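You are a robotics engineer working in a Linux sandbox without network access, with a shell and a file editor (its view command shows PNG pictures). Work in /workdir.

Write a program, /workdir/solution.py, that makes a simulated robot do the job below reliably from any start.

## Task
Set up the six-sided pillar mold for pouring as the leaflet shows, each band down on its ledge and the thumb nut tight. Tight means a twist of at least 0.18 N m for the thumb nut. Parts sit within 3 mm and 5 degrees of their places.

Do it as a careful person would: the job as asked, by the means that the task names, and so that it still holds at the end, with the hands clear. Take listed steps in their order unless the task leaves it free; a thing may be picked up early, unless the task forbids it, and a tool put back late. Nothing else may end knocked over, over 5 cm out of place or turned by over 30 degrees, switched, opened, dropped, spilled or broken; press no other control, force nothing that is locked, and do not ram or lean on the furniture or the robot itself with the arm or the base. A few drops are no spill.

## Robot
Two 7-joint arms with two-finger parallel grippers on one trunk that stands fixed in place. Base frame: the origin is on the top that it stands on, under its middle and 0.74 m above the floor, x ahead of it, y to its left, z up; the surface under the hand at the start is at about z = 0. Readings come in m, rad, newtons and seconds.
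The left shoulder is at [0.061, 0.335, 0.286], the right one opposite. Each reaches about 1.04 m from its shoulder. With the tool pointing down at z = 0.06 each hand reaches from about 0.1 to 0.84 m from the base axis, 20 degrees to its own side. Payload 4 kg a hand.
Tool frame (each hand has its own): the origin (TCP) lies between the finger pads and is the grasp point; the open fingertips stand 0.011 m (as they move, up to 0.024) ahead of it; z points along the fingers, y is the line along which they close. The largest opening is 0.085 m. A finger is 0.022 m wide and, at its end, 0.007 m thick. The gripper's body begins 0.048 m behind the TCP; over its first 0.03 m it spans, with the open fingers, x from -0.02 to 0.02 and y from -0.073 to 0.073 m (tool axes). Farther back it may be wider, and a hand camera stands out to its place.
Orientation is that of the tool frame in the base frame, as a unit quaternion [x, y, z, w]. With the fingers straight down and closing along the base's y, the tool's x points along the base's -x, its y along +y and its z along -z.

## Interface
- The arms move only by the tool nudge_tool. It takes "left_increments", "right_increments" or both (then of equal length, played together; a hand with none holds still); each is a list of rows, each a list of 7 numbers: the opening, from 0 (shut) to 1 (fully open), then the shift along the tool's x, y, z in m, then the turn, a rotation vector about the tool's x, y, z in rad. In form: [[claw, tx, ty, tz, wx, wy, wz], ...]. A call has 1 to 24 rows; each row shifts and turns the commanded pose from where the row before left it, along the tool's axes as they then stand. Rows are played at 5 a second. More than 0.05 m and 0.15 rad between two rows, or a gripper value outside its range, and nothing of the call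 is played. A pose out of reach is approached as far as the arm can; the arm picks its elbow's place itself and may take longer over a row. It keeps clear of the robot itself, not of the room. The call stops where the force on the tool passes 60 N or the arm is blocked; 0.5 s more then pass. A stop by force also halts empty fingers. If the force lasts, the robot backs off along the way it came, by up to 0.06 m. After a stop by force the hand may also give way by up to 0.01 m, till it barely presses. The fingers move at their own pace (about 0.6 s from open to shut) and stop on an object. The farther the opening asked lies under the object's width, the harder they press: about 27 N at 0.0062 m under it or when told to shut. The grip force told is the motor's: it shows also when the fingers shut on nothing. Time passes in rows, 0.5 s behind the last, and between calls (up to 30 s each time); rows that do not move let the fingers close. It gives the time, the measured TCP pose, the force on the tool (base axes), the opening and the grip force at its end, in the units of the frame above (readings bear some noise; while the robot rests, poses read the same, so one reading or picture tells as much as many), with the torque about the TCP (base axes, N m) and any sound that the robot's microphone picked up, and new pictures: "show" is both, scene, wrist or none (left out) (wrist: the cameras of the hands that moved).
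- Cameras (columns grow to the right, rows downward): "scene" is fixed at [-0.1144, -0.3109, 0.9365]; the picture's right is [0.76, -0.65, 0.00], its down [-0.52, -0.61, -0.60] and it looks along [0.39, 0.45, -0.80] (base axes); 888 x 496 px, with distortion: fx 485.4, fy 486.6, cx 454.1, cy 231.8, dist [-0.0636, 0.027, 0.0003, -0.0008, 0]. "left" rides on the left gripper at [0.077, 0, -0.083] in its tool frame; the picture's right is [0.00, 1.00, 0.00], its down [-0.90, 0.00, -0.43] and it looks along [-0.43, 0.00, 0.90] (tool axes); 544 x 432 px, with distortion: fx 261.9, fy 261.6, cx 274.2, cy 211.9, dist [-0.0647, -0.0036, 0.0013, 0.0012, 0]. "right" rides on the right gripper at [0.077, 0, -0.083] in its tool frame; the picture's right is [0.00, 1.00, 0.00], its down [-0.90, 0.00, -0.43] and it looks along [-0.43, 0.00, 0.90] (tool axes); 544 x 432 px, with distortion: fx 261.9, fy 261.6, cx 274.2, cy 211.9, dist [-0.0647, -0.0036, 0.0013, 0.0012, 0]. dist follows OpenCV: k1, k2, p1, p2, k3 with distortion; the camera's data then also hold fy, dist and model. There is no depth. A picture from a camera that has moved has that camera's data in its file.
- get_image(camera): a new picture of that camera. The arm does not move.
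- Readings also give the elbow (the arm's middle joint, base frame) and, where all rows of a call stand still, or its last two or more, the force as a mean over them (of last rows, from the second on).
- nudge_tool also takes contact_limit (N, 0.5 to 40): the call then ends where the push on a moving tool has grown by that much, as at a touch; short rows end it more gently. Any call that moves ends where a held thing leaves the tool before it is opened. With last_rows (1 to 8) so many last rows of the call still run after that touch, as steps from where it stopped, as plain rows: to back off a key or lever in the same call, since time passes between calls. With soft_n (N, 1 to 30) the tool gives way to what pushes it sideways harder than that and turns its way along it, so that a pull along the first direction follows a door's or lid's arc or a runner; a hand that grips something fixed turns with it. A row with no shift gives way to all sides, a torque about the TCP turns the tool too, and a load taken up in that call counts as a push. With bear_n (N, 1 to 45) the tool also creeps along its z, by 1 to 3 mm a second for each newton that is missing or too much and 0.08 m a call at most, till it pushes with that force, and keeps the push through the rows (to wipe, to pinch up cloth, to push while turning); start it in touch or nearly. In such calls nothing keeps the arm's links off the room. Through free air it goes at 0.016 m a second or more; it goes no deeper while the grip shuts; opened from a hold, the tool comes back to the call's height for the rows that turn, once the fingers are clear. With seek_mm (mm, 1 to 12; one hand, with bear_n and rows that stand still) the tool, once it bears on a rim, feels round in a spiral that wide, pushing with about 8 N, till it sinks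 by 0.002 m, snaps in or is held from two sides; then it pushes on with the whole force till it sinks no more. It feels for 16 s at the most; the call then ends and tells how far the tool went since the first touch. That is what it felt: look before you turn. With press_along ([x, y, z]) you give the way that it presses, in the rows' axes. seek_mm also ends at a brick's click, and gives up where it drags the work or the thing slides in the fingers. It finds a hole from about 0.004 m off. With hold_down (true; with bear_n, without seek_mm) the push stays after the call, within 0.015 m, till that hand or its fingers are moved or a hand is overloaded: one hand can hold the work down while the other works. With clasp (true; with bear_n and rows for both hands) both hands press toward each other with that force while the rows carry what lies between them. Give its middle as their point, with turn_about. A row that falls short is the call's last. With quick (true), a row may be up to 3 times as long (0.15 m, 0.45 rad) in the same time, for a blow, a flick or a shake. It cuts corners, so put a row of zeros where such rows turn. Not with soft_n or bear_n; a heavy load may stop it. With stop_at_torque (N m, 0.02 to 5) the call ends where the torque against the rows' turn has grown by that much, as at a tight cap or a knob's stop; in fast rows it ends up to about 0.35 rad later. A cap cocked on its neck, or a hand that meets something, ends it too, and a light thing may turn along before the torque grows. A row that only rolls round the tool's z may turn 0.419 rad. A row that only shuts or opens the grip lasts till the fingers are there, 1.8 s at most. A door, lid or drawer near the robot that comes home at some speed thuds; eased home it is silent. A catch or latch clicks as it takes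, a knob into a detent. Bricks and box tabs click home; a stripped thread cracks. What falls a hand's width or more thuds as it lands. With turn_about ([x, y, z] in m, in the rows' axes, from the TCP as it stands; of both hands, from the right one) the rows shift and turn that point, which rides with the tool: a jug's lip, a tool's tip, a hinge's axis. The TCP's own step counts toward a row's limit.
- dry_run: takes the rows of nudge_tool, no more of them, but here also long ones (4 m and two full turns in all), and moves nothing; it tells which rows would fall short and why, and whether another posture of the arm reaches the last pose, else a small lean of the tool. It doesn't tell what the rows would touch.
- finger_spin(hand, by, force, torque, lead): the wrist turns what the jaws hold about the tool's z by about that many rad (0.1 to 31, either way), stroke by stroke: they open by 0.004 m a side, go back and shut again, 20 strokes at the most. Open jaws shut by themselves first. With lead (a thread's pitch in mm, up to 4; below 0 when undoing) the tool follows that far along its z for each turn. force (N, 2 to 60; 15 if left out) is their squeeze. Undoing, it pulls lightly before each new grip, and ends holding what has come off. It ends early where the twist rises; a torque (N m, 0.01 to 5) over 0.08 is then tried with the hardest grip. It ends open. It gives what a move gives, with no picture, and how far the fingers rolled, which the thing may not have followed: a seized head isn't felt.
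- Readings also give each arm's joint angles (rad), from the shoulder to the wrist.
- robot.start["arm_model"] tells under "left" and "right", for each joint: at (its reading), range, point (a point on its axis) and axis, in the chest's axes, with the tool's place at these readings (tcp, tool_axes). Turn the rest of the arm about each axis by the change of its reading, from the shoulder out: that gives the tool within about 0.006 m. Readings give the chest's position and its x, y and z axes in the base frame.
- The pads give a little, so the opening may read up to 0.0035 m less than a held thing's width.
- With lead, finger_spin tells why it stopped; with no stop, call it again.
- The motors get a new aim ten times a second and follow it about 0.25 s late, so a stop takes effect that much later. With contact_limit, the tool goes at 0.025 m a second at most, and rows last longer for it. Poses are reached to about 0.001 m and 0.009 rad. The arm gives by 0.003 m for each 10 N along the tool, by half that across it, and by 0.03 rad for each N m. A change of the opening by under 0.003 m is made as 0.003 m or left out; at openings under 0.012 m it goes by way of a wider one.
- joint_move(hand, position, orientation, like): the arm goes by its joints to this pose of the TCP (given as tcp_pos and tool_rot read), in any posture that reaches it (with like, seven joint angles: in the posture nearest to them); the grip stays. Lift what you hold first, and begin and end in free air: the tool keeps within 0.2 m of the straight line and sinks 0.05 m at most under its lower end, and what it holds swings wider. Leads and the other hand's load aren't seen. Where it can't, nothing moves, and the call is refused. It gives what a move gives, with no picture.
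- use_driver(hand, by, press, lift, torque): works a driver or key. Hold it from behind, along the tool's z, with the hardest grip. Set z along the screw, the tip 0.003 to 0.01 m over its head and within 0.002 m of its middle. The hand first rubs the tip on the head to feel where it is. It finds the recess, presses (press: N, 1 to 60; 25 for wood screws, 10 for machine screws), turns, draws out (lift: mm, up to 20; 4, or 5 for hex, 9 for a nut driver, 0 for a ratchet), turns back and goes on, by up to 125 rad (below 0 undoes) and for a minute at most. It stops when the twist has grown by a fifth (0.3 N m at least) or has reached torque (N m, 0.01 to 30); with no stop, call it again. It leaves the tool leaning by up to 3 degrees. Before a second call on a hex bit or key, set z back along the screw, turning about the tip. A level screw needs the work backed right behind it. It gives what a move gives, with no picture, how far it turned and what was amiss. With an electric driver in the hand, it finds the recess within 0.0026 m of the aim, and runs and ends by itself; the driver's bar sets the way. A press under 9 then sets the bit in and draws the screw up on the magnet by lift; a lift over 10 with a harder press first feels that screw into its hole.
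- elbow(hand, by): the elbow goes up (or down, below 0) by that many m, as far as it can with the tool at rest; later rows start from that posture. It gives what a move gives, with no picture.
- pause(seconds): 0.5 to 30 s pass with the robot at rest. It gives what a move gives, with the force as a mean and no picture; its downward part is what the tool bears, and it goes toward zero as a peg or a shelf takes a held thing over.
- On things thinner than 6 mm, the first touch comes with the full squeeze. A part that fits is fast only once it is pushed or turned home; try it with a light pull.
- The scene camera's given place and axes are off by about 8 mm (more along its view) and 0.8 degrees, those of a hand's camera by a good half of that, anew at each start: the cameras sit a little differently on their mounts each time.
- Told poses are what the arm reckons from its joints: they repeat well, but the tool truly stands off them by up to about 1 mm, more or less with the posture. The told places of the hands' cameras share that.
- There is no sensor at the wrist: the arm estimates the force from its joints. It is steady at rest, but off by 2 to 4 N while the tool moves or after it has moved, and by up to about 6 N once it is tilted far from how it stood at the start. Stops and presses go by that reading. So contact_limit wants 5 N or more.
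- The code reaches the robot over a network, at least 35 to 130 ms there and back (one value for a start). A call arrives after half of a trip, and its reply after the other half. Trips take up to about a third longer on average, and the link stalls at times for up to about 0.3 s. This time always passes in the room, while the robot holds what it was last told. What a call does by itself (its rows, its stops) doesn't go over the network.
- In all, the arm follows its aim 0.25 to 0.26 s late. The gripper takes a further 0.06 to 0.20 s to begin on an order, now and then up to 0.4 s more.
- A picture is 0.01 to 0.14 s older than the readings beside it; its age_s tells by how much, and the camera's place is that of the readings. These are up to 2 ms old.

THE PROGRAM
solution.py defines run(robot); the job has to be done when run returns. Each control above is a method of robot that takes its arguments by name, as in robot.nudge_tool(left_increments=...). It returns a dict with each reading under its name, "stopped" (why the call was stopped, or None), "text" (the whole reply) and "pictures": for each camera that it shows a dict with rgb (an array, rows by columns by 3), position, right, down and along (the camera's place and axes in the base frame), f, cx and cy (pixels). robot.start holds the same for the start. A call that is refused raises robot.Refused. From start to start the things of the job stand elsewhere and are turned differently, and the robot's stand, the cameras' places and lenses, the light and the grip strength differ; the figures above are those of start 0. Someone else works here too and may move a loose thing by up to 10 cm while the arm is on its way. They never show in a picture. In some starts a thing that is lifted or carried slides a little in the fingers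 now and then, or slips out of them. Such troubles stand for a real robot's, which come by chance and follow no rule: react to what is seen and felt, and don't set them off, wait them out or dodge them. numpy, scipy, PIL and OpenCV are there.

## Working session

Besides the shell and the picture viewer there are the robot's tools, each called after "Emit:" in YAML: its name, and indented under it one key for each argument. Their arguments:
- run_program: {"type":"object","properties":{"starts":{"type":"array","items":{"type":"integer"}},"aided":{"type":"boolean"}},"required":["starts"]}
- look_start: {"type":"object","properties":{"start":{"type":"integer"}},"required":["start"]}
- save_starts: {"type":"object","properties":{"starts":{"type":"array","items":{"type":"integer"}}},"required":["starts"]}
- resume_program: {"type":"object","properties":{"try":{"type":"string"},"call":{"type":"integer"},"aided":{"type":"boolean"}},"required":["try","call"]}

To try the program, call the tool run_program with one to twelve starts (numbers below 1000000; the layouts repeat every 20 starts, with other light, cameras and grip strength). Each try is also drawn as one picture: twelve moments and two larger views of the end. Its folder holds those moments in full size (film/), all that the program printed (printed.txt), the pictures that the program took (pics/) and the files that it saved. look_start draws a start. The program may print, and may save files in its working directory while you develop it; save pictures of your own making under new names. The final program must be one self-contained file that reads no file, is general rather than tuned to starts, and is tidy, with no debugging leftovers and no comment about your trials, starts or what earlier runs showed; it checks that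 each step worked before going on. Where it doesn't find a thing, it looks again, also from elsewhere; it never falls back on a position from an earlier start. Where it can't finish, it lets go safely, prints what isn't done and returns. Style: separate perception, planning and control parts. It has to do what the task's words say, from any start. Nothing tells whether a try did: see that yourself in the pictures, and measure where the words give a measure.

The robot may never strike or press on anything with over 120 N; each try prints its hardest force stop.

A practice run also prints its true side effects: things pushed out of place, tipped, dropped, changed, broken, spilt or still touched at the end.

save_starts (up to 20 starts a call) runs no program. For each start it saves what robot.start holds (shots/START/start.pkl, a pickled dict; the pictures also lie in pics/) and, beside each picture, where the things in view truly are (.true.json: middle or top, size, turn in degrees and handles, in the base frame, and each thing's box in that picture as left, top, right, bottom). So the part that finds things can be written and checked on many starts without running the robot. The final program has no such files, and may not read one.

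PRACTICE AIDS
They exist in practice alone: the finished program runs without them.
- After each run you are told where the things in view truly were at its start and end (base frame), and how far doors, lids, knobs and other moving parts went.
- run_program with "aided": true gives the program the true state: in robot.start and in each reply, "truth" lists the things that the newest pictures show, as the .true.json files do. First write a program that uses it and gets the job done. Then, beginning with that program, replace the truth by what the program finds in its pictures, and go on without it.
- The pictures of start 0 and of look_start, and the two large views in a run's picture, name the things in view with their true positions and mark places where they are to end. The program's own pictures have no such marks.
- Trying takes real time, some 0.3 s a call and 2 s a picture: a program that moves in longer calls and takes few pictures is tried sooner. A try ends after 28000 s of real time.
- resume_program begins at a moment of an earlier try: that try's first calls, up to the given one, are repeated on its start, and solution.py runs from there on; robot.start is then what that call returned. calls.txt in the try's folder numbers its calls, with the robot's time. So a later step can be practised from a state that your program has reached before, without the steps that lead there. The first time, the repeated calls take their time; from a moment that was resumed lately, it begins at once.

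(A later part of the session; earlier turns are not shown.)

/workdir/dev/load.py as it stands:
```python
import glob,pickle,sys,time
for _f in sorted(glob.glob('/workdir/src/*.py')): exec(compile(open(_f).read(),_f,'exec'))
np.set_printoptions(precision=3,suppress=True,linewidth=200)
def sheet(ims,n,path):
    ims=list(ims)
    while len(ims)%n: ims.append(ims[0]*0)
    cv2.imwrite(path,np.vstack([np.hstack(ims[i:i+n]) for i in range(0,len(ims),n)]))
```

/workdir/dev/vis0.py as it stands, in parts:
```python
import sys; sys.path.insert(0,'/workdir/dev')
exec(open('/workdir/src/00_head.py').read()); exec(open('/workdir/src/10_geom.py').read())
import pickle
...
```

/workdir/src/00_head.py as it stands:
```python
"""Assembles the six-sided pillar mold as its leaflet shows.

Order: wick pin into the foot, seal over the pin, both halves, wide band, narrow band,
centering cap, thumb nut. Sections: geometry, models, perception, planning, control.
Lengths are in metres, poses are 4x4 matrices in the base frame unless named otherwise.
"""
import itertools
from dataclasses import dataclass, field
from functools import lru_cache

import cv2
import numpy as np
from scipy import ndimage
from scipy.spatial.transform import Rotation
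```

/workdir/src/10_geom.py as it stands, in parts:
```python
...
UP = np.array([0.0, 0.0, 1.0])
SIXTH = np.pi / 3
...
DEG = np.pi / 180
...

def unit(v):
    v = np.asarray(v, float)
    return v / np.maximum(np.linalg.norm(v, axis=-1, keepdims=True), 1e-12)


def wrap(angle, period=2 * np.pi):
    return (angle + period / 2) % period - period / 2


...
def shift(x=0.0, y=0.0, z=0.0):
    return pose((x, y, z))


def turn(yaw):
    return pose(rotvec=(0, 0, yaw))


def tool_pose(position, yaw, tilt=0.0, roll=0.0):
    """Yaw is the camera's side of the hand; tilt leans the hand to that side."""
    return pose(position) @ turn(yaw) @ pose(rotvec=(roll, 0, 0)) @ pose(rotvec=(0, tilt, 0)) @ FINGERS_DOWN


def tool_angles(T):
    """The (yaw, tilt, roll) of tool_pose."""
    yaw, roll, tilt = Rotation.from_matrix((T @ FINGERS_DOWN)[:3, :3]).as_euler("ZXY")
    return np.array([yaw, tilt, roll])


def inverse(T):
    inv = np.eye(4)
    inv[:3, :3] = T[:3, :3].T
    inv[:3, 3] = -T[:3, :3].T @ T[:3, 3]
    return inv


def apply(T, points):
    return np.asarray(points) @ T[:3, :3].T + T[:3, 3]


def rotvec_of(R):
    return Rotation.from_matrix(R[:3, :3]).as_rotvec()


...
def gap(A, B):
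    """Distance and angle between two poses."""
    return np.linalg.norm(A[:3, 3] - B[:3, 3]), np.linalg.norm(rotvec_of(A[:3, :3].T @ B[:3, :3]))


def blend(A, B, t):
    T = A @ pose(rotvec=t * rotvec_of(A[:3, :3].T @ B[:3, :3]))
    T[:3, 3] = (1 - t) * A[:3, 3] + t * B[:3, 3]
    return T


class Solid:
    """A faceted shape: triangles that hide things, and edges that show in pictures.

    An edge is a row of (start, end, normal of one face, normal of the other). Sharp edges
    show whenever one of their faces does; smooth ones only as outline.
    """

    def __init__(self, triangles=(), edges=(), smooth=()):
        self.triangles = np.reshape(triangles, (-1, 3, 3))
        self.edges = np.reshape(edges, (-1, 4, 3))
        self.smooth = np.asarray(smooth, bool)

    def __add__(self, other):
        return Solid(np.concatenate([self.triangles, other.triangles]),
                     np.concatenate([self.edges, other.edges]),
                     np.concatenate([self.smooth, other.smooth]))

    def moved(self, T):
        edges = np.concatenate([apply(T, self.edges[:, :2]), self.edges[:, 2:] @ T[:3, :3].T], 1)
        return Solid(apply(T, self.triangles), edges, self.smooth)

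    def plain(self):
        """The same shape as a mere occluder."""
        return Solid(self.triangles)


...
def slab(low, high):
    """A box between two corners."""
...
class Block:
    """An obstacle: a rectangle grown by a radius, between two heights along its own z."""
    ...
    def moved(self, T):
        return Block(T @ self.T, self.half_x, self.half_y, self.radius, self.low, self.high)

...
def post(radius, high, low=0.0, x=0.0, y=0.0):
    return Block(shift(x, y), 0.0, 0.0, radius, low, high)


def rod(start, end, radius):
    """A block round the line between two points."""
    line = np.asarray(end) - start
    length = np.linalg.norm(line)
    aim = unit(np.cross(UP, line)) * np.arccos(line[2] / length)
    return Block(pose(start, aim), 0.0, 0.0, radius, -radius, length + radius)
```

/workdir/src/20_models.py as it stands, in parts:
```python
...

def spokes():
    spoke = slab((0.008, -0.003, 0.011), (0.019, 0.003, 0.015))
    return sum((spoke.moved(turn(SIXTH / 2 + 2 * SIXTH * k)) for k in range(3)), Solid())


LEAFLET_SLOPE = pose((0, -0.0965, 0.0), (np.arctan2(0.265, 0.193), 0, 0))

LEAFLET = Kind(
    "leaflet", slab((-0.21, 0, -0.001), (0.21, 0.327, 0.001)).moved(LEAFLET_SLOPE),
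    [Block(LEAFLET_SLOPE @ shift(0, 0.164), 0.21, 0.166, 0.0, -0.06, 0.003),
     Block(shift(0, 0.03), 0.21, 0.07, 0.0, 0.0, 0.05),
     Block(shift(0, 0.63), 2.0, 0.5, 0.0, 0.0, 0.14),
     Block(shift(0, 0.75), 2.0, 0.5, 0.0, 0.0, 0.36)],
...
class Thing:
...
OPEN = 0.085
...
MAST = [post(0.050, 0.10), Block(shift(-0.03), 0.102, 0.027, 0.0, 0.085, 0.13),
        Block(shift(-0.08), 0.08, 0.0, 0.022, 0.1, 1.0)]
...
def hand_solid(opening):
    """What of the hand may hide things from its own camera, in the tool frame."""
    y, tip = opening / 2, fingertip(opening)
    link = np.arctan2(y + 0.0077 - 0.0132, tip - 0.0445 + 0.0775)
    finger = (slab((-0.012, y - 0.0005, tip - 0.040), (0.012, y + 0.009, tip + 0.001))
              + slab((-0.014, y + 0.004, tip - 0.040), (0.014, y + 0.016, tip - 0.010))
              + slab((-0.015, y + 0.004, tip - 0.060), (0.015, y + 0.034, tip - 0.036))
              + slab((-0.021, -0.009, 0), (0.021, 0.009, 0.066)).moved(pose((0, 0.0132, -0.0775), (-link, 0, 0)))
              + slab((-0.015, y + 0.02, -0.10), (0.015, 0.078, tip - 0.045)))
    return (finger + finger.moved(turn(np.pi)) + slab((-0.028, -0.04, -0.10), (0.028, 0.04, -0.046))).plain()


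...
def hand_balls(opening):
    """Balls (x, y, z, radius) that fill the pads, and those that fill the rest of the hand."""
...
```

View /workdir/view/a.png

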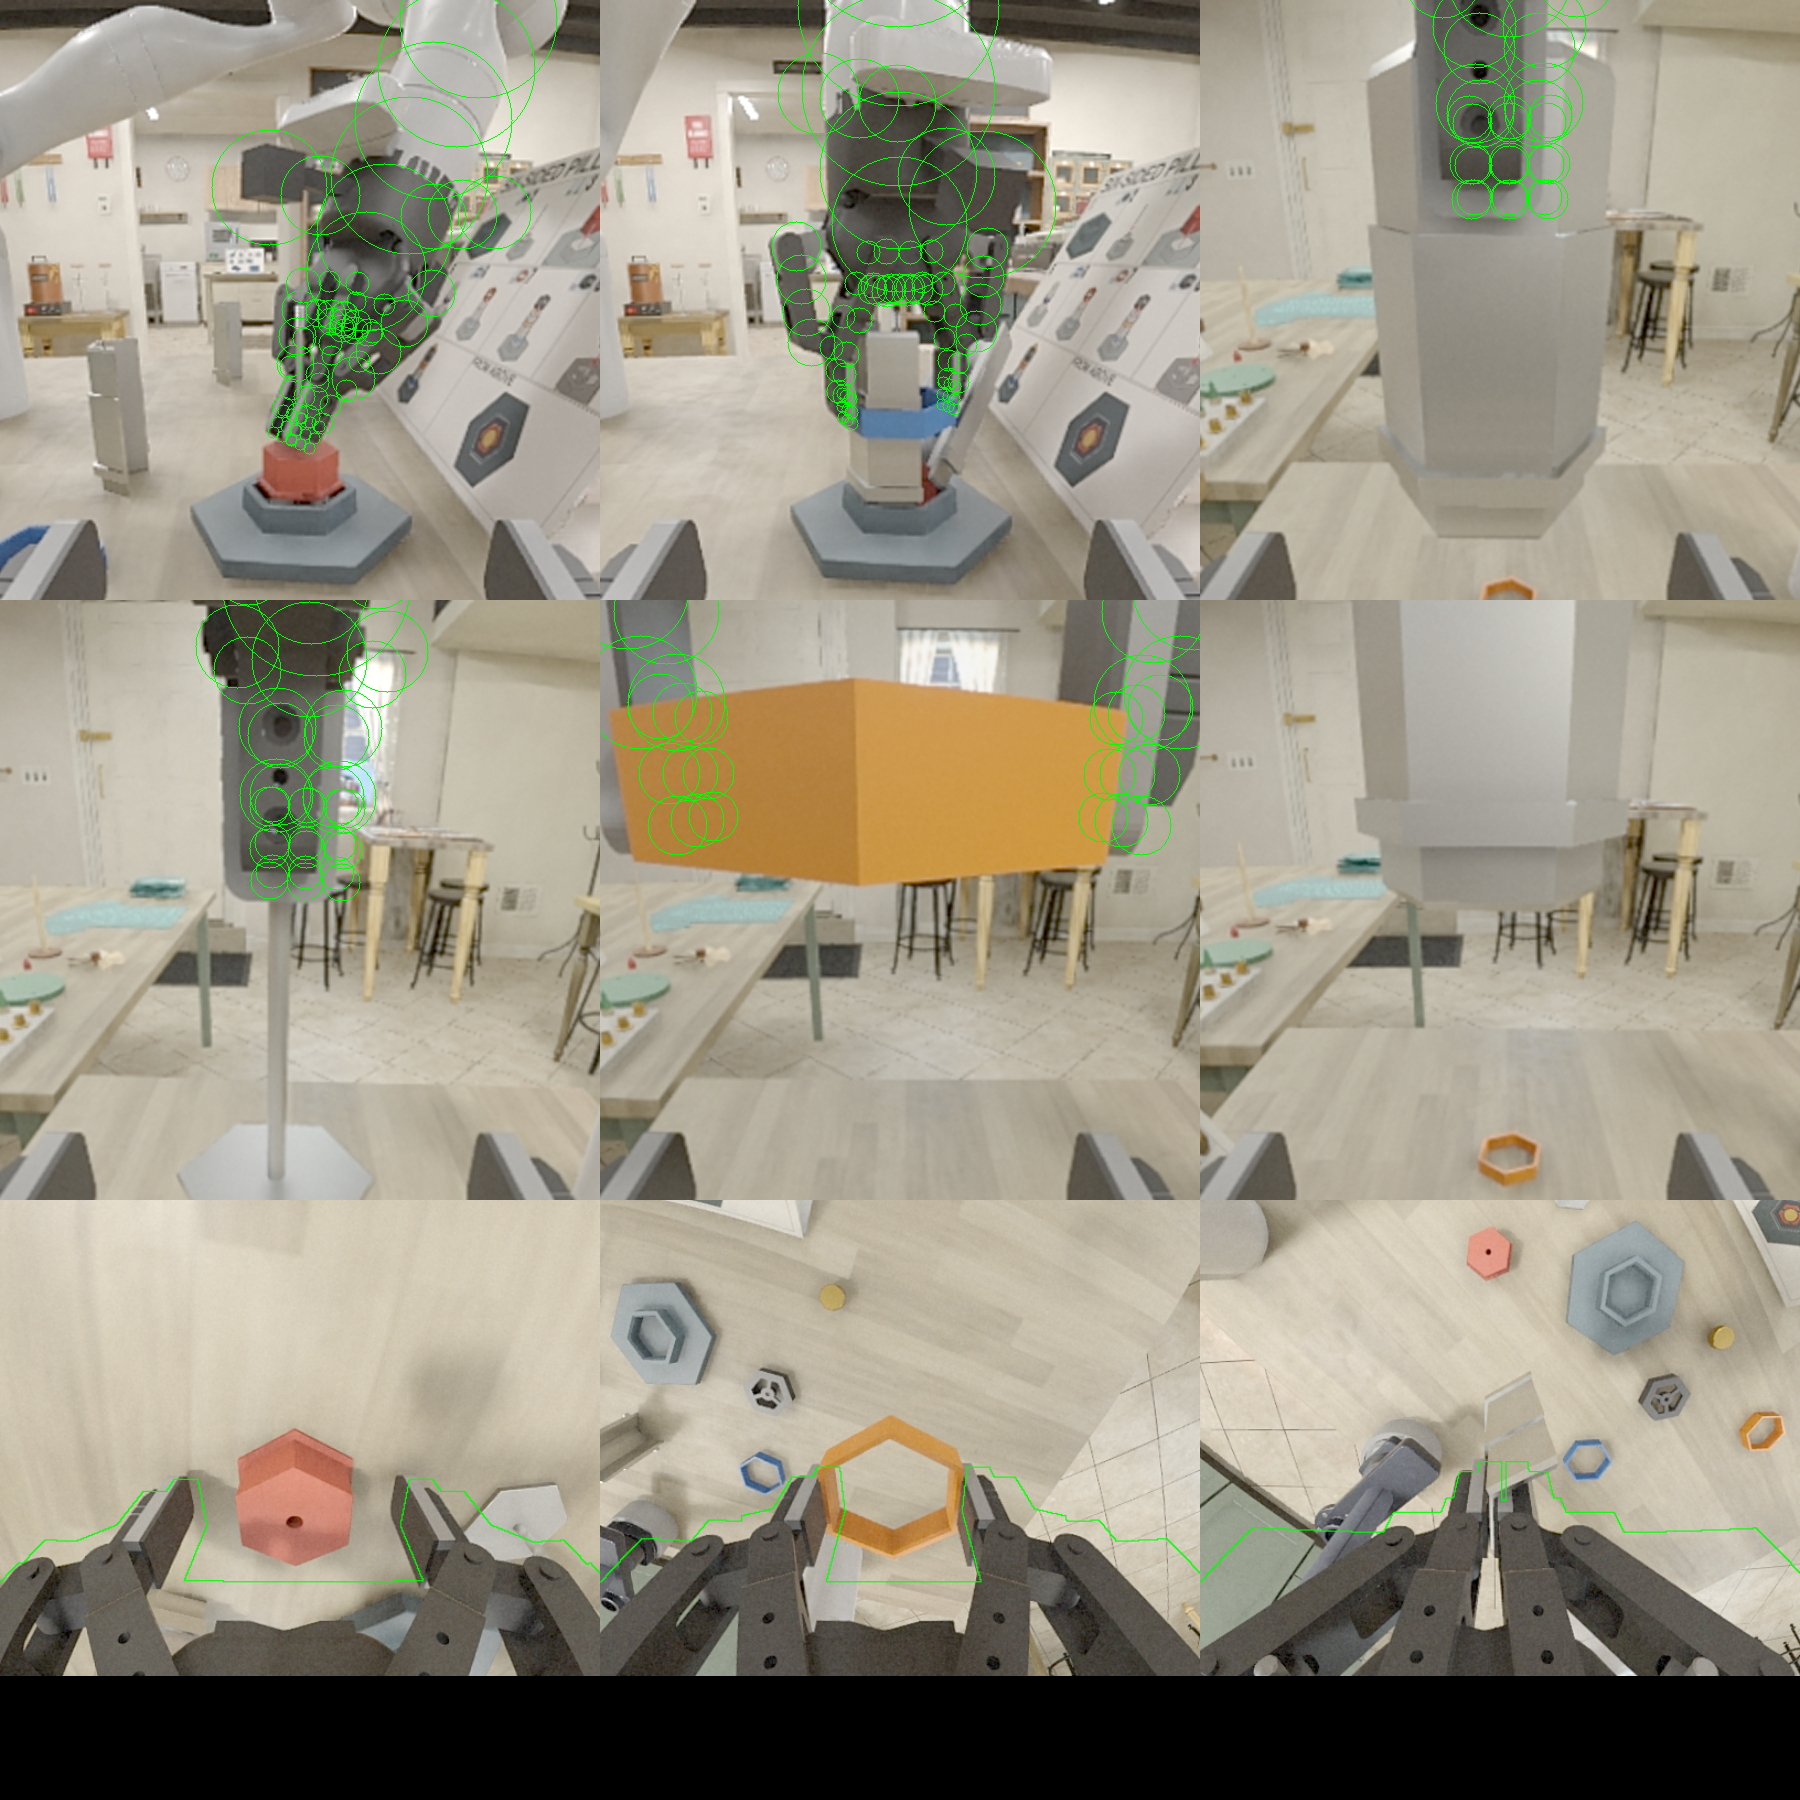

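```bash
cd /workdir && cat tab.py && python - <<'E'
import json,glob,numpy as np,pickle
for s in range(20):
    th={}
    for f in glob.glob(f'shots/{s}/pics/*.true.json'):
        for t in json.load(open(f))['things']: th[(t['name'],round(t['centre'][0],2),round(t['centre'][1],2))]=t
    st=pickle.load(open(f'shots/{s}/start.pkl','rb'))
    S={h:np.array(st['arm_model'][h]['point'][1]) for h in('left','right')}
    out=[]
    for k,t in sorted(th.items()):
        c=np.array(t['centre']); r=[np.hypot(*(c[:2]-S[h][:2])) for h in S]
        if k[0]=='mold foot' or (k[0]!='leaflet' and (min(r)<0.3 or min(r)>0.62)): out.append(f"{k[0].split()[-1]}({c[0]:.2f},{c[1]:.2f}) {r[0]:.2f}/{r[1]:.2f}")
    print(s,len(th),' '.join(out))
print(S, st['chest position'], st.keys())
E
```

```text
import json,pickle,numpy as np
for s in range(20):
    st=pickle.load(open(f'shots/{s}/start.pkl','rb'))
    T={}
    for c in ['scene','right','left']:
        for t in json.load(open(f'shots/{s}/pics/000_{c}.true.json'))['things']:
            T[(t['name'],tuple(t['centre']))]=t
    print('==',s,'L',st['left_tcp_pos'],st['left_tool_rot'],'R',st['right_tcp_pos'],st['right_tool_rot'],'scene',st['pictures']['scene']['position'],st['pictures']['scene']['rgb'].shape,st['pictures']['right']['rgb'].shape,st['pictures']['right']['f'],st['chest position'])
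    print('   base', st['arm_model']['left']['point'][0],st['arm_model']['right']['point'][0])
    for k,t in T.items(): print('   ',t['name'],t['centre'],t['size'],t['yaw'],t['tilt'],t['foot_top_z'],{a:b for a,b in t.items() if a not in('name','centre','size','yaw','tilt','foot_top_z','box')})
0 10 foot(0.35,0.06) 0.40/0.49 half(0.14,0.21) 0.15/0.55 half(0.33,0.24) 0.29/0.63 band(0.24,-0.21) 0.57/0.21 pin(0.26,0.39) 0.21/0.75 band(0.16,0.14) 0.22/0.48
1 10 foot(0.24,0.05) 0.34/0.42 half(0.25,0.21) 0.23/0.57 seal(0.05,0.13) 0.21/0.46 band(0.11,-0.05) 0.39/0.29 nut(0.33,-0.27) 0.66/0.28 band(0.12,-0.22) 0.55/0.13
2 10 foot(0.39,0.02) 0.46/0.49 half(0.33,0.45) 0.30/0.83 seal(0.31,0.29) 0.26/0.67 nut(0.15,0.10) 0.25/0.44
3 12 cap(0.18,-0.21) 0.56/0.17 candle(0.93,-0.41) 1.14/0.87 candle(0.94,-0.27) 1.06/0.87 foot(0.39,-0.10) 0.55/0.40 half(0.22,0.10) 0.28/0.46 band(0.30,-0.25) 0.63/0.25 nut(0.27,-0.17) 0.55/0.26 band(0.27,-0.35) 0.72/0.21
4 10 cap(0.63,0.09) 0.62/0.71 foot(0.37,0.02) 0.44/0.47 half(0.16,-0.16) 0.51/0.20 band(0.68,-0.20) 0.82/0.64 nut(0.72,0.08) 0.71/0.78 pin(0.15,0.06) 0.29/0.40 band(0.64,-0.08) 0.71/0.63
5 10 foot(0.18,-0.16) 0.51/0.21 nut(0.78,-0.09) 0.84/0.77 band(0.68,0.06) 0.67/0.73
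6 10 foot(0.55,-0.17) 0.70/0.52 band(0.69,-0.01) 0.71/0.71 nut(0.69,-0.17) 0.81/0.65
7 10 foot(0.20,0.22) 0.18/0.57 seal(0.28,0.48) 0.26/0.85 band(0.18,-0.06) 0.41/0.30 pin(0.29,0.34) 0.23/0.71
8 12 cap(0.30,-0.39) 0.76/0.25 candle(0.83,-0.46) 1.10/0.77 candle(0.83,-0.32) 1.01/0.77 foot(0.24,-0.10) 0.46/0.30 band(0.18,-0.26) 0.60/0.15 nut(0.09,-0.05) 0.39/0.28 pin(0.07,0.14) 0.19/0.47 band(0.18,-0.37) 0.71/0.12
9 10 foot(0.36,-0.00) 0.45/0.45 half(0.19,0.17) 0.21/0.52 band(0.24,-0.21) 0.57/0.22 band(0.26,-0.37) 0.74/0.20
10 9 foot(0.19,-0.08) 0.43/0.29 half(0.32,0.22) 0.29/0.61 seal(0.18,0.15) 0.22/0.50 band(0.34,-0.41) 0.80/0.29
11 10 foot(0.54,-0.05) 0.61/0.56 seal(0.81,0.06) 0.80/0.85 pin(0.71,0.18) 0.67/0.83
12 10 foot(0.32,0.08) 0.35/0.49 half(0.31,0.38) 0.25/0.75 band(0.26,-0.18) 0.55/0.25 nut(0.29,-0.31) 0.68/0.24 pin(0.14,0.25) 0.11/0.59 band(0.27,0.28) 0.21/0.65
13 10 foot(0.34,-0.03) 0.46/0.42 band(0.19,-0.18) 0.53/0.20
14 10 foot(0.21,0.20) 0.20/0.55 seal(0.29,0.49) 0.28/0.85 band(0.22,-0.21) 0.57/0.20
15 10 foot(0.32,0.02) 0.41/0.44 half(0.24,0.26) 0.20/0.62 band(0.32,-0.29) 0.68/0.27 band(0.16,-0.13) 0.47/0.23
16 10 cap(0.28,-0.19) 0.57/0.26 foot(0.35,0.00) 0.44/0.45 half(0.26,0.18) 0.25/0.56 seal(0.09,0.11) 0.23/0.44 nut(0.31,-0.34) 0.72/0.25 band(0.17,-0.14) 0.49/0.22
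17 10 cap(0.31,0.18) 0.29/0.58 foot(0.36,0.01) 0.44/0.46 half(0.19,0.13) 0.24/0.48 seal(0.19,0.24) 0.17/0.59 band(0.20,-0.15) 0.51/0.23
18 14 cap(0.31,0.21) 0.28/0.60 candle(0.83,-0.03) 0.86/0.83 candle(0.83,0.26) 0.78/0.97 candle(0.84,0.12) 0.81/0.90 candle(0.84,0.40) 0.78/1.07 foot(0.27,-0.02) 0.41/0.38 half(0.21,0.19) 0.21/0.54 half(0.32,0.30) 0.26/0.69 seal(0.20,0.32) 0.14/0.67 pin(0.03,0.14) 0.20/0.48 band(0.21,-0.27) 0.62/0.16
19 10 foot(0.38,-0.03) 0.48/0.44 half(0.09,0.07) 0.27/0.41 nut(0.74,0.04) 0.74/0.78 pin(0.16,-0.22) 0.56/0.16
{'left': array([0.0594, 0.3353, 0.    ]), 'right': array([ 0.0582, -0.3351,  0.    ])} [-0.0, 0.0001, 0.2858] dict_keys(['stopped', 'text', 'time_s', 'left_tcp_pos', 'left_tool_rot', 'left_force', 'left_torque', 'left_opening', 'left_finger_force', 'left_joint angles', 'left_elbow', 'right_tcp_pos', 'right_tool_rot', 'right_force', 'right_torque', 'right_opening', 'right_finger_force', 'right_joint angles', 'right_elbow', 'chest position', 'chest axes', 'pictures', 'arm_model'])
```

```bash
cd /workdir && cat dev/exp3.py dev/exp4.py | cut -c1-220 && ls runs && python - <<'E'
import json,glob,numpy as np
z=[];L=[]
for s in range(20):
    for f in glob.glob(f'shots/{s}/pics/*.true.json'):
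        for t in json.load(open(f))['things']:
            if t['name']=='mold foot': z.append(t['centre'][2])
            if t['name']=='leaflet': L.append(tuple(t['size'])+(t['centre'][2],))
print(set(z),set(L))
E
```

```text
def run(robot):
    b=Bot(robot); h='left'; o='right'; b.grip[h]=0.039/0.085
    def look(tag,*names):
        r=b.shot(o,tag)
        print('   ',tag,[(x['name'][-4:],x['centre'],x['yaw'],x.get('tilt')) for x in r['truth'] if x['name'] in names])
    p=b.pose(h)[0]; print(p)
    c=p+[0.0,-0.0019,0]
    b.go(h,c); look('over','mold seal','wick pin')
    b.go(h,[c[0],c[1],0.174],step=0.002); look('in','mold seal','wick pin')
    b.go(h,grip=0.045/0.085,hold=3); look('open','mold seal','wick pin')
    for i in range(3):
        robot.pause(seconds=2); look('wait','mold seal','wick pin')
    b.go(h,grip=0.7,hold=3); look('open','mold seal','wick pin')
    b.go(h,[c[0],c[1],0.2]); look('up','mold seal','wick pin')
    b.go(h,grip=0.012/0.085,hold=3)
    for z in np.arange(0.182,0.11,-0.004):
        b.go(h,[c[0],c[1],z],step=0.002,hold=2); look('z %.3f'%z,'mold seal','wick pin')
        if b.last[h+'_force'][2]>35: break
    b.go(h,[c[0],c[1],0.22]); look('up','mold seal','wick pin')
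    b.save()
def wrap(a,p=2*np.pi): return (a+p/2)%p-p/2
KNOWN={}
def note(r):
    t=r.get('truth') or []
    halves=[x for x in t if x['name']=='mold half']
    for x in t:
        if x['name']!='mold half': KNOWN[x['name']]=x
    return t
def best_yaw(psi,period,p,h):
    az=np.arctan2(p[1]-(0.33 if h=='left' else -0.33),p[0]-0.06)+np.pi
    return az+wrap(psi-az,period)
def run(robot):
    b=Bot(robot); h='left'; o='right'
    T0=[('mold foot',[0.393,0.024,0.015],-71),('wide band',[0.246,-0.013,0.008],2),('narrow band',[0.111,-0.028,0.008],-36),('centering cap',[0.474,-0.166,0.008],177),('thumb nut',[0.151,0.102,0.01],83)]
    for n,c,y in T0: KNOWN[n]=dict(name=n,centre=c,yaw=y)
    halves=[dict(name='mold half',centre=[0.262,0.11,0.055],yaw=84),dict(name='mold half',centre=[0.334,0.446,0.055],yaw=71)]
    F=np.array(KNOWN['mold foot']['centre']); Fy=np.radians(KNOWN['mold foot']['yaw']); po,Ro=b.pose(o)
    def look(tag,*names):
        r=b.shot(o,tag); note(r)
        for x in r['truth']:
            if x['name'] in names+('mold foot',): print('   ',tag,x['name'],x['centre'],x['yaw'],x.get('tilt'))
    def pick(name,z,pre,grip,period=np.pi/3,x=None,off=0):
        x=x or KNOWN[name]; c=np.array(x['centre']); psi=np.radians(x['yaw'])
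        c=c+Rz(psi)@[0,off,0]
        y=best_yaw(psi,period,c,h)
        b.go(h,[*b.cmd[h][0][:2],0.26])
        b.go(h,[c[0],c[1],0.26],Rz(y)@DOWN,pre)
        r=b.shot(h,name+' pre')
        t=[q for q in r['truth'] if q['name']==name]; x=min(t,key=lambda q:np.linalg.norm(np.array(q['centre'])-c))
        c=np.array(x['centre']); psi=np.radians(x['yaw']); c=c+Rz(psi)@[0,off,0]; y=best_yaw(psi,period,c,h)
        b.go(h,[c[0],c[1],0.26],Rz(y)@DOWN,pre)
        b.go(h,[c[0],c[1],z+0.03]); b.go(h,[c[0],c[1],z],step=0.01)
        b.go(h,grip=grip,hold=3)
        b.go(h,[c[0],c[1],0.26]); b.shot(h,name+' held')
        return y-psi
    y0=best_yaw(Fy,np.pi/3,F,h); R0=Rz(y0)@DOWN
    def over(z,R=R0,c=F): b.go(h,[c[0],c[1],0.26],R); b.go(h,[c[0],c[1],z])
    def down(z,c=F,lim=8): b.go(h,[c[0],c[1],z],step=0.004,contact_limit=lim)
    def up(): b.go(h,[*b.cmd[h][0][:2],0.26])
    b.grip[h]=0.012/0.085
    t=np.radians(-30); yy=np.radians(-150)
    Rt=Rz(yy+np.pi)@DOWN@Rot.from_euler('y',-t).as_matrix()
    print('tool z',Rt[:,2],'x',Rt[:,0])
    corner=np.array([-0.011,0,0.0248]) if Rt[2,0]>0 else np.array([0.011,0,0.0248])
    def at(z): return np.array([F[0],F[1],z])-Rt@corner
    b.go(h,R=Rz(yy+np.pi)@DOWN); b.go(h,at(0.17),Rt); b.go(h,at(0.095),step=0.02); b.shot(h,'push'); look('push','mold seal')
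    for z in np.arange(0.08,0.025,-0.006):
        b.go(h,at(z),step=0.003,hold=2); look('z %.3f'%z,'mold seal','wick pin')
        if b.last[h+'_force'][2]>35: break
    b.shot(h,'pushed'); b.go(h,at(0.17),step=0.02); b.go(h,[F[0],F[1],0.26],Rz(yy+np.pi)@DOWN); look('seal done','mold seal','wick pin'); b.shot(h,'seal done')
    for k,x in enumerate(halves):
        rel=pick('mold half',0.118,0.3,0,np.pi,x,0.0082)
        if k==0: yh=y0-rel
        else: yh+=np.pi
        c=F+Rz(yh)@[0,0.0224,0]; R=Rz(best_yaw(yh+rel,2*np.pi,F,h))@DOWN
        over(0.175,R,c); b.shot(h,'half over'); look('half over','mold half'); down(0.13,c,14); look('half down','mold half'); b.go(h,grip=0.15,hold=2); up(); look('half done','mold half','mold seal','wick pin')
    pick('wide band',0.024,1,0); over(0.165); b.shot(h,'wide over'); look('wide over','wide band'); down(0.097); look('wide down','wide band'); b.go(h,grip=1,hold=3); print([l for l in b.last['text'].split('\n') if not l
    b.save()
002_start0
003_start5
004_start13
005_start13
006_start17
007_start2
008_start0
009_start2
010_start2
011_start2
012_start2
013_start2
014_start2
015_start2
{0.015} {(0.42, 0.193, 0.265, 0.133)}
```

```bash
cd /workdir && python - <<'E'
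s=open('src/20_models.py').read()
s=s.replace('''slab((-0.015, y + 0.02, -0.10), (0.015, 0.078, tip - 0.045)))''','''slab((-0.015, y + 0.02, -0.10), (0.015, 0.074, tip - 0.058)))''')
s=s.replace('''slab((-0.028, -0.04, -0.10), (0.028, 0.04, -0.046))''','''slab((-0.023, -0.04, -0.10), (0.023, 0.04, -0.048))''')
s=s.replace('''def spokes():
    spoke = slab((0.008, -0.003, 0.011), (0.019, 0.003, 0.015))
    return sum((spoke.moved(turn(SIXTH / 2 + 2 * SIXTH * k)) for k in range(3)), Solid())


''','')
open('src/20_models.py','w').write(s)
s=open('src/10_geom.py').read()
s=s.replace('''def unit(v):
    v = np.asarray(v, float)
    return v / np.maximum(np.linalg.norm(v, axis=-1, keepdims=True), 1e-12)
''','''def norm(v):
    return np.linalg.norm(v, axis=-1)


def dot(a, b):
    return np.sum(a * b, axis=-1)


def unit(v):
    return v / np.maximum(norm(v), 1e-12)[..., None]
''')
s=s.replace("np.linalg.norm(A[:3, 3] - B[:3, 3]), np.linalg.norm(rotvec_of(A[:3, :3].T @ B[:3, :3]))","norm(A[:3, 3] - B[:3, 3]), norm(rotvec_of(A[:3, :3].T @ B[:3, :3]))")
s=s.replace("length = np.linalg.norm(line)","length = norm(line)")
s=s.replace('''def apply(T, points):
    return np.asarray(points) @ T[:3, :3].T + T[:3, 3]
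''','''def apply(T, points):
    """Moves points by a pose, or by each of a stack of poses."""
    return np.asarray(points) @ np.swapaxes(T[..., :3, :3], -1, -2) + (T[:, None, :3, 3] if T.ndim == 3 else T[:3, 3])
''')
s=s.replace('''class Solid:''','''def line(A, B, step=0.04, turn_step=0.13):
    """Evenly spaced poses from just after A up to B."""
    distance, angle = gap(A, B)
    count = max(1, int(np.ceil(max(distance / step, angle / turn_step))))
    return [blend(A, B, (i + 1) / count) for i in range(count)]


class Solid:''',1)
open('src/10_geom.py','w').write(s)
E
cat > src/40_planning.py <<'E'


# ======================================================================================
# Planning
# ======================================================================================

HEADROOM = 0.155    # whatever travels sideways stays this high, above all loose parts


class Arm:
    """The reach of one arm, taken as a shoulder, a raised elbow and a wrist."""

    NEAREST, FARTHEST = 0.255, 0.720
    MOST_TWIST, MOST_BEND = 2.6, 1.9

    def __init__(self, start, side):
        model = start["arm_model"][side]
        points = np.array(model["point"])
        self.side = side
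        self.outward = 1.0 if side == "left" else -1.0
        self.shoulder = start["chest position"] + points[1] @ np.array(start["chest axes"])
        self.upper, self.fore = norm(points[3] - points[1]), norm(points[5] - points[3])
        self.hand = norm(model["tcp"] - points[5])
        self.pedestal = post(0.058, self.shoulder[2] + 0.06, 0.0, *self.shoulder[:2])
        self.rest = tool_pose((0.40, 0.44 * self.outward, 0.42), 0.0)

    def wrist(self, T):
        return T[..., :3, 3] - self.hand * T[..., :3, 2]

    def elbow(self, T):
        span = self.wrist(T) - self.shoulder
        length, ahead = norm(span)[..., None], unit(span)
        along = (self.upper ** 2 - self.fore ** 2 + length ** 2) / (2 * length)
        rise = np.sqrt(np.maximum(self.upper ** 2 - along ** 2, 0))
        return self.shoulder + along * ahead + rise * unit(UP - ahead * ahead[..., 2:])

    def bearing(self, T):
        span = self.wrist(T) - self.shoulder
        return np.arctan2(span[..., 1], span[..., 0])

    def strain(self, T, with_twist=True):
        """Near 0 for an easy pose, over 1 for one that is out of reach."""
        span, y, z = self.wrist(T) - self.shoulder, T[..., :3, 1], T[..., :3, 2]
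        forearm, across = unit(self.wrist(T) - self.elbow(T)), unit(np.cross(span, UP))
        sideways, straightness = dot(across, z), dot(forearm, z)
        untwisted = across - (sideways / (1 + straightness))[..., None] * (forearm + z)
        twist = np.arctan2(dot(np.cross(untwisted, y), z), dot(untwisted, y))
        stretch = (2 * norm(span) - self.NEAREST - self.FARTHEST) / (self.FARTHEST - self.NEAREST)
        return np.max([np.abs(stretch), np.arccos(np.clip(straightness, -1, 1)) / self.MOST_BEND,
                       with_twist * (np.abs(twist) + 1.5 * np.abs(sideways)) / self.MOST_TWIST], axis=0)

    def eased(self, T):
        """The pose moved level, to or from the shoulder, until the arm is at ease."""
        span = self.wrist(T) - self.shoulder
        least = max((self.NEAREST + 0.015) ** 2 - span[2] ** 2, self.fore ** 2 - (span[2] - self.upper) ** 2, 0.01)
        most = max((self.FARTHEST - 0.015) ** 2 - span[2] ** 2, least)
        radius = norm(span[:2])
        return shift(*span[:2] * (np.clip(radius, least ** 0.5, most ** 0.5) / radius - 1)) @ T

    def balls(self, poses):
        """Balls along the forearm and the upper arm's far half, for each pose."""
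        elbow, wrist = self.elbow(poses), self.wrist(poses)
        centres = [elbow + t * (wrist - elbow) for t in np.linspace(0, 1, 6)]
        centres += [elbow + t * (self.shoulder - elbow) for t in (0.17, 0.33, 0.5)]
        return np.stack(centres, 1), np.full(len(centres), 0.052)

    def blocks(self, T, elbow):
        """This arm as an obstacle to the other."""
        return [self.pedestal, rod(self.shoulder, elbow, 0.06), rod(elbow, self.wrist(T), 0.06),
                rod(self.wrist(T), T[:3, 3], 0.06), Block(T, 0.07, 0.035, 0.045, -0.2, 0.0)]


def clearance(centres, radii, blocks):
    """The least gap between balls and blocks, for each pose."""
    gaps = [np.min(block.distance(centres) - radii, axis=-1) for block in blocks]
    return np.min(gaps, axis=0) if gaps else np.full(len(centres), np.inf)


def hand_clearance(arm, poses, opening, blocks, load=None):
    """The least gap of the arm, its hand and its load to the blocks, for each pose."""
    poses = np.reshape(poses, (-1, 4, 4))
    pads, rest = hand_balls(round(opening, 3))
    balls = np.concatenate([pads, rest])
    if load:
        points = apply(load.T, load.kind.solid.sample(0.015)[0])
        balls = np.concatenate([balls, np.pad(points, ((0, 0), (0, 1)))])
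    return np.min([clearance(apply(poses, balls[:, :3]), balls[:, 3], blocks + [arm.pedestal]),
                   clearance(*arm.balls(poses), blocks),
                   np.min(apply(poses, rest[:, :3])[..., 2] - rest[:, 3], axis=-1)], axis=0)


def lowest_point(T, opening, load=None):
    balls = np.concatenate(hand_balls(round(opening, 3)))
    low = np.min(apply(T, balls[:, :3])[:, 2] - balls[:, 3])
    return min(low, apply(T @ load.T, load.kind.solid.triangles)[..., 2].min()) if load else low


def plan_route(arm, start, twist, goal, opening, blocks, load=None):
    """Poses that lead up from the start, across and down to the goal, or None.

    The hand turns the way round that its wrist allows: twist is how far it is turned now.
    """
    angles, last = tool_angles(start), tool_angles(goal)
    twist += wrap(angles[0] - arm.bearing(start) - twist)
    last[0] = angles[0] + wrap(arm.bearing(goal) - arm.bearing(start)) + wrap(last[0] - arm.bearing(goal)) - twist
    rises = [HEADROOM - lowest_point(T, opening, load) + T[2, 3] for T in (start, goal)]
    at_ends = hand_clearance(arm, [start, goal], opening, blocks, load).min()
    detours = [[]] + [[(x, y * arm.outward)] for x, y in ((0.33, 0.10), (0.27, 0.0), (0.45, 0.15), (0.36, 0.30))]
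    best, best_gap = None, 0.0
    for detour, more in itertools.product(detours, (0.0, 0.05, 0.10, 0.16, 0.22)):
        heights = [max(T[2, 3], max(rises) + more) for T in (start, goal)]
        corners = np.array([(*start[:2, 3], heights[0]), *[(*xy, max(heights)) for xy in detour],
                            (*goal[:2, 3], heights[1])])
        lengths = np.concatenate([[0], np.cumsum(norm(np.diff(corners, axis=0)) + 1e-6)])
        count = int(max(lengths[-1] / 0.035, np.abs(last - angles).sum() / 0.13)) + 2
        across = [arm.eased(tool_pose([np.interp(t * lengths[-1], lengths, c) for c in corners.T],
                                      *(angles + t * (last - angles)))) for t in np.linspace(0, 1, count)]
        route = [T for A, B in zip([start] + across, across + [goal]) if max(gap(A, B)) > 1e-4 for T in line(A, B)]
        if not route:
            return [goal]
        if arm.strain(np.array(route), False).max() > max(1.0, arm.strain(start, False)) + 0.01:
            continue
        gaps = hand_clearance(arm, route, opening, blocks, load)
        room = np.minimum(*[at_ends + 0.3 * norm(np.array(route)[:, :3, 3] - T[:3, 3]) for T in (start, goal)])
        if np.all(gaps >= np.minimum(0.03, room - 0.002)):
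            return route
        if gaps.min() > best_gap:
            best, best_gap = route, gaps.min()
    return best


def survey_poses(arm):
    """Poses high over the table from which the hand's camera sees its half of the work."""
    places = [(0.36, 0.38, 90), (0.56, 0.34, 90), (0.56, 0.10, 60), (0.40, 0.14, 20), (0.21, 0.06, 0),
              (0.36, 0.20, -100), (0.55, 0.02, -110)]
    return [tool_pose((x, y * arm.outward, 0.35), yaw * arm.outward * DEG) for x, y, yaw in places]
E
python - <<'E'
s=open('/workdir/src/10_geom.py').read()
s=s.replace('''    def plain(self):''','''    def sample(self, spacing):
        """Points along the edges, and the edge of each."""
        counts = np.ceil(norm(self.edges[:, 1] - self.edges[:, 0]) / spacing).astype(int)
        index = np.repeat(np.arange(len(counts)), counts)
        along = (np.arange(len(index)) - (np.cumsum(counts) - counts)[index] + 0.5) / counts[index]
        start, end = self.edges[index, 0], self.edges[index, 1]
        return start + along[:, None] * (end - start), index

    def plain(self):''')
s=s.replace('''        edges = np.concatenate([apply(T, self.edges[:, :2]), self.edges[:, 2:] @ T[:3, :3].T], 1)''','''        edges = np.concatenate([apply(T, self.edges[:, :2]), self.edges[:, 2:] @ T[:3, :3].T], 1)''')
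open('/workdir/src/10_geom.py','w').write(s)
E
mkdir -p /workdir/dev/old && cd /workdir && cat > dev/collect.py <<'E'
import pickle
class H:
    def __init__(s,robot,side,R):
        s.robot,s.side,s.R=robot,side,R; s.arm=Arm(robot.start,side)
    @property
    def pose(s):
        T=pose(s.R[s.side+'_tcp_pos']); T[:3,:3]=Rotation.from_quat(s.R[s.side+'_tool_rot']).as_matrix(); return T
    @property
    def twist(s):
        q=s.R[s.side+'_joint angles']; return -s.arm.outward*(q[6]+q[4]*np.cos(q[5]))
    def follow(s,poses):
        steps=[inverse(A)@B for A,B in zip([s.pose]+poses,poses)]
        rows=[[1.0,*map(float,S[:3,3]),*map(float,rotvec_of(S))] for S in steps]
        for i in range(0,len(rows),24):
            s.R.update(s.robot.nudge_tool(**{s.side+'_increments':rows[i:i+24]}))
            if s.R['stopped']: print('STOP',s.R['stopped']); break
def run(robot):
    R=dict(robot.start); hands={k:H(robot,k,R) for k in('left','right')}; shots=[]
    def go(h,T,extra):
        o=[x for x in hands.values() if x is not h][0]
        blocks=MAST+o.arm.blocks(o.pose,np.array(R[o.side+'_elbow']))+extra
        r=plan_route(h.arm,h.pose,h.twist,T,OPEN,blocks)
        if r is None: print('NO ROUTE',h.side,T[:3,3]); return False
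        h.follow(r); d,a=gap(h.pose,T)
        el=norm(h.arm.elbow(h.pose)-R[h.side+'_elbow'])
        if d>0.005 or el>0.12: print(h.side,T[:3,3].round(2),'err %.1f %.1f'%(d*1e3,a/DEG),'elbow %.2f'%el,R[h.side+'_joint angles'])
        return True
    def shot(h,tag):
        r=robot.get_image(camera=h.side); d=dict(r['pictures'][h.side]); d.update(tag=tag,hand=h.side,truth=r.get('truth'),tcp=h.pose,opening=R[h.side+'_opening']); shots.append(d)
    for h in hands.values():
        if h.pose[2,3]<0.35: h.follow(line(h.pose,shift(z=0.35-h.pose[2,3])@h.pose))
    unknown=[Block(np.eye(4),2,2,0,0,0.29)]
    for h in sorted(hands.values(),key=lambda h:-abs(h.pose[1,3])): go(h,h.arm.rest,unknown)
    for h in hands.values():
        for T in survey_poses(h.arm):
            if go(h,T,unknown): shot(h,'survey')
        th=[t for s in shots for t in (s['truth']['things'] if isinstance(s['truth'],dict) else s['truth'])]
        F=np.array([t for t in th if t['name']=='mold foot'][0]['centre'])
        L=[t for t in th if t['name']=='leaflet']
        known=Thing(LEAFLET,shift(*L[0]['centre'][:2])@turn(L[0]['yaw']*DEG)).blocks if L else unknown
        b=h.arm.bearing(tool_pose(F,0))
        for tw,z in ((-2.2,0.2),(0,0.17),(2.2,0.2)):
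            for tilt in (0,0.2,-0.2):
                T=h.arm.eased(tool_pose((F[0],F[1],z),b+tw,tilt))
                if h.arm.strain(T)<1 and hand_clearance(h.arm,T,OPEN,known+MAST)[0]>0.03 and go(h,T,known): shot(h,'close'); break
            else: print('no close',h.side,tw)
        go(h,h.arm.rest,known)
    print('time',R['time_s'],len(shots))
    pickle.dump(shots,open('shots.pkl','wb'))
E
cat src/00_head.py src/10_geom.py src/20_models.py src/40_planning.py dev/collect.py > solution.py && python - <<'E'
exec(open('/workdir/dev/load.py').read())
for s in range(20):
    st=pickle.load(open(f'/workdir/shots/{s}/start.pkl','rb')); o=[]
    for h in('left','right'):
        a=Arm(st,h); T=pose(st[h+'_tcp_pos']); T[:3,:3]=Rotation.from_quat(st[h+'_tool_rot']).as_matrix(); q=st[h+'_joint angles']
        o.append('%s %5.2f %5.2f %5.2f el %.2f'%(T[:3,3].round(2),wrap(tool_angles(T)[0]-a.bearing(T)),-a.outward*(q[6]+q[4]*np.cos(q[5])),a.strain(T),norm(a.elbow(T)-st[h+'_elbow'])))
    print(s,*o)
t=time.time(); r=plan_route(a,T,-2.3,a.rest,OPEN,MAST); print(len(r),time.time()-t,[round(float(a.strain(P)),2) for P in survey_poses(a)])
E
```

```text
0 [0.5  0.45 0.34]  2.88  2.69  1.11 el 0.06 [ 0.38 -0.    0.26]  2.32  2.33  0.89 el 0.01
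1 [0.49 0.24 0.32] -2.93 -2.71  1.13 el 0.09 [ 0.37 -0.08  0.33]  2.45  2.42  0.94 el 0.02
2 [0.43 0.62 0.27]  2.50  2.41  0.96 el 0.03 [ 0.38 -0.    0.3 ]  2.32  2.32  0.89 el 0.01
3 [0.45 0.09 0.32] -2.58 -2.49  0.99 el 0.04 [ 0.55 -0.38  0.25] -3.05 -2.62  1.17 el 0.16
4 [0.44 0.13 0.26] -2.64 -2.53  1.02 el 0.06 [ 0.45 -0.3   0.3 ]  3.06  2.42  1.18 el 0.22
5 [0.43 0.15 0.27] -2.69 -2.55  1.03 el 0.07 [ 0.48 -0.25  0.33]  2.94  2.54  1.13 el 0.14
6 [0.45 0.11 0.24] -2.60 -2.51  1.00 el 0.06 [ 0.45 -0.31  0.31]  3.07  2.44  1.18 el 0.22
7 [0.43 0.53 0.26]  2.66  2.53  1.02 el 0.05 [0.37 0.04 0.32]  2.27  2.29  0.87 el 0.00
8 [ 0.38 -0.    0.24] -2.32 -2.37  0.89 el 0.01 [ 0.47 -0.46  0.25] -2.84 -2.63  1.09 el 0.08
9 [0.37 0.08 0.33] -2.45 -2.41  0.94 el 0.02 [ 0.46 -0.29  0.24]  3.04  2.52  1.17 el 0.21
10 [0.52 0.26 0.27] -2.99 -2.57  1.15 el 0.16 [ 0.44 -0.13  0.26]  2.64  2.51  1.02 el 0.07
11 [0.41 0.2  0.34] -2.78 -2.73  1.07 el 0.02 [ 0.44 -0.13  0.33]  2.65  2.47  1.02 el 0.07
12 [0.46 0.3  0.28] -3.06 -2.15  1.18 el 0.29 [ 0.45 -0.1   0.27]  2.59  2.47  1.00 el 0.06
13 [0.44 0.12 0.24] -2.64 -2.50  1.01 el 0.07 [ 0.48 -0.26  0.34]  2.96  2.54  1.14 el 0.14
14 [0.48 0.52 0.33]  2.74  2.52  1.05 el 0.07 [0.38 0.02 0.33]  2.29  2.31  0.88 el 0.00
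15 [0.49 0.23 0.24] -2.91 -2.41  1.12 el 0.20 [ 0.5  -0.22  0.28]  2.88  2.54  1.11 el 0.14
16 [0.39 0.24 0.31] -2.87 -2.53  1.10 el 0.13 [ 0.49 -0.23  0.28]  2.90  2.66  1.11 el 0.11
17 [0.41 0.21 0.35] -2.80 -2.77  1.08 el 0.02 [ 0.44 -0.14  0.3 ]  2.66  2.49  1.03 el 0.07
18 [0.5 0.3 0.3] -3.06 -2.64  1.18 el 0.16 [ 0.45 -0.08  0.3 ]  2.56  2.48  0.99 el 0.04
19 [0.41 0.2  0.33] -2.77 -2.69  1.07 el 0.04 [ 0.5  -0.22  0.28]  2.89  2.61  1.11 el 0.12
25 0.007829666137695312 [0.75, 0.82, 0.88, 0.76, 0.75, 0.75, 0.92]
```

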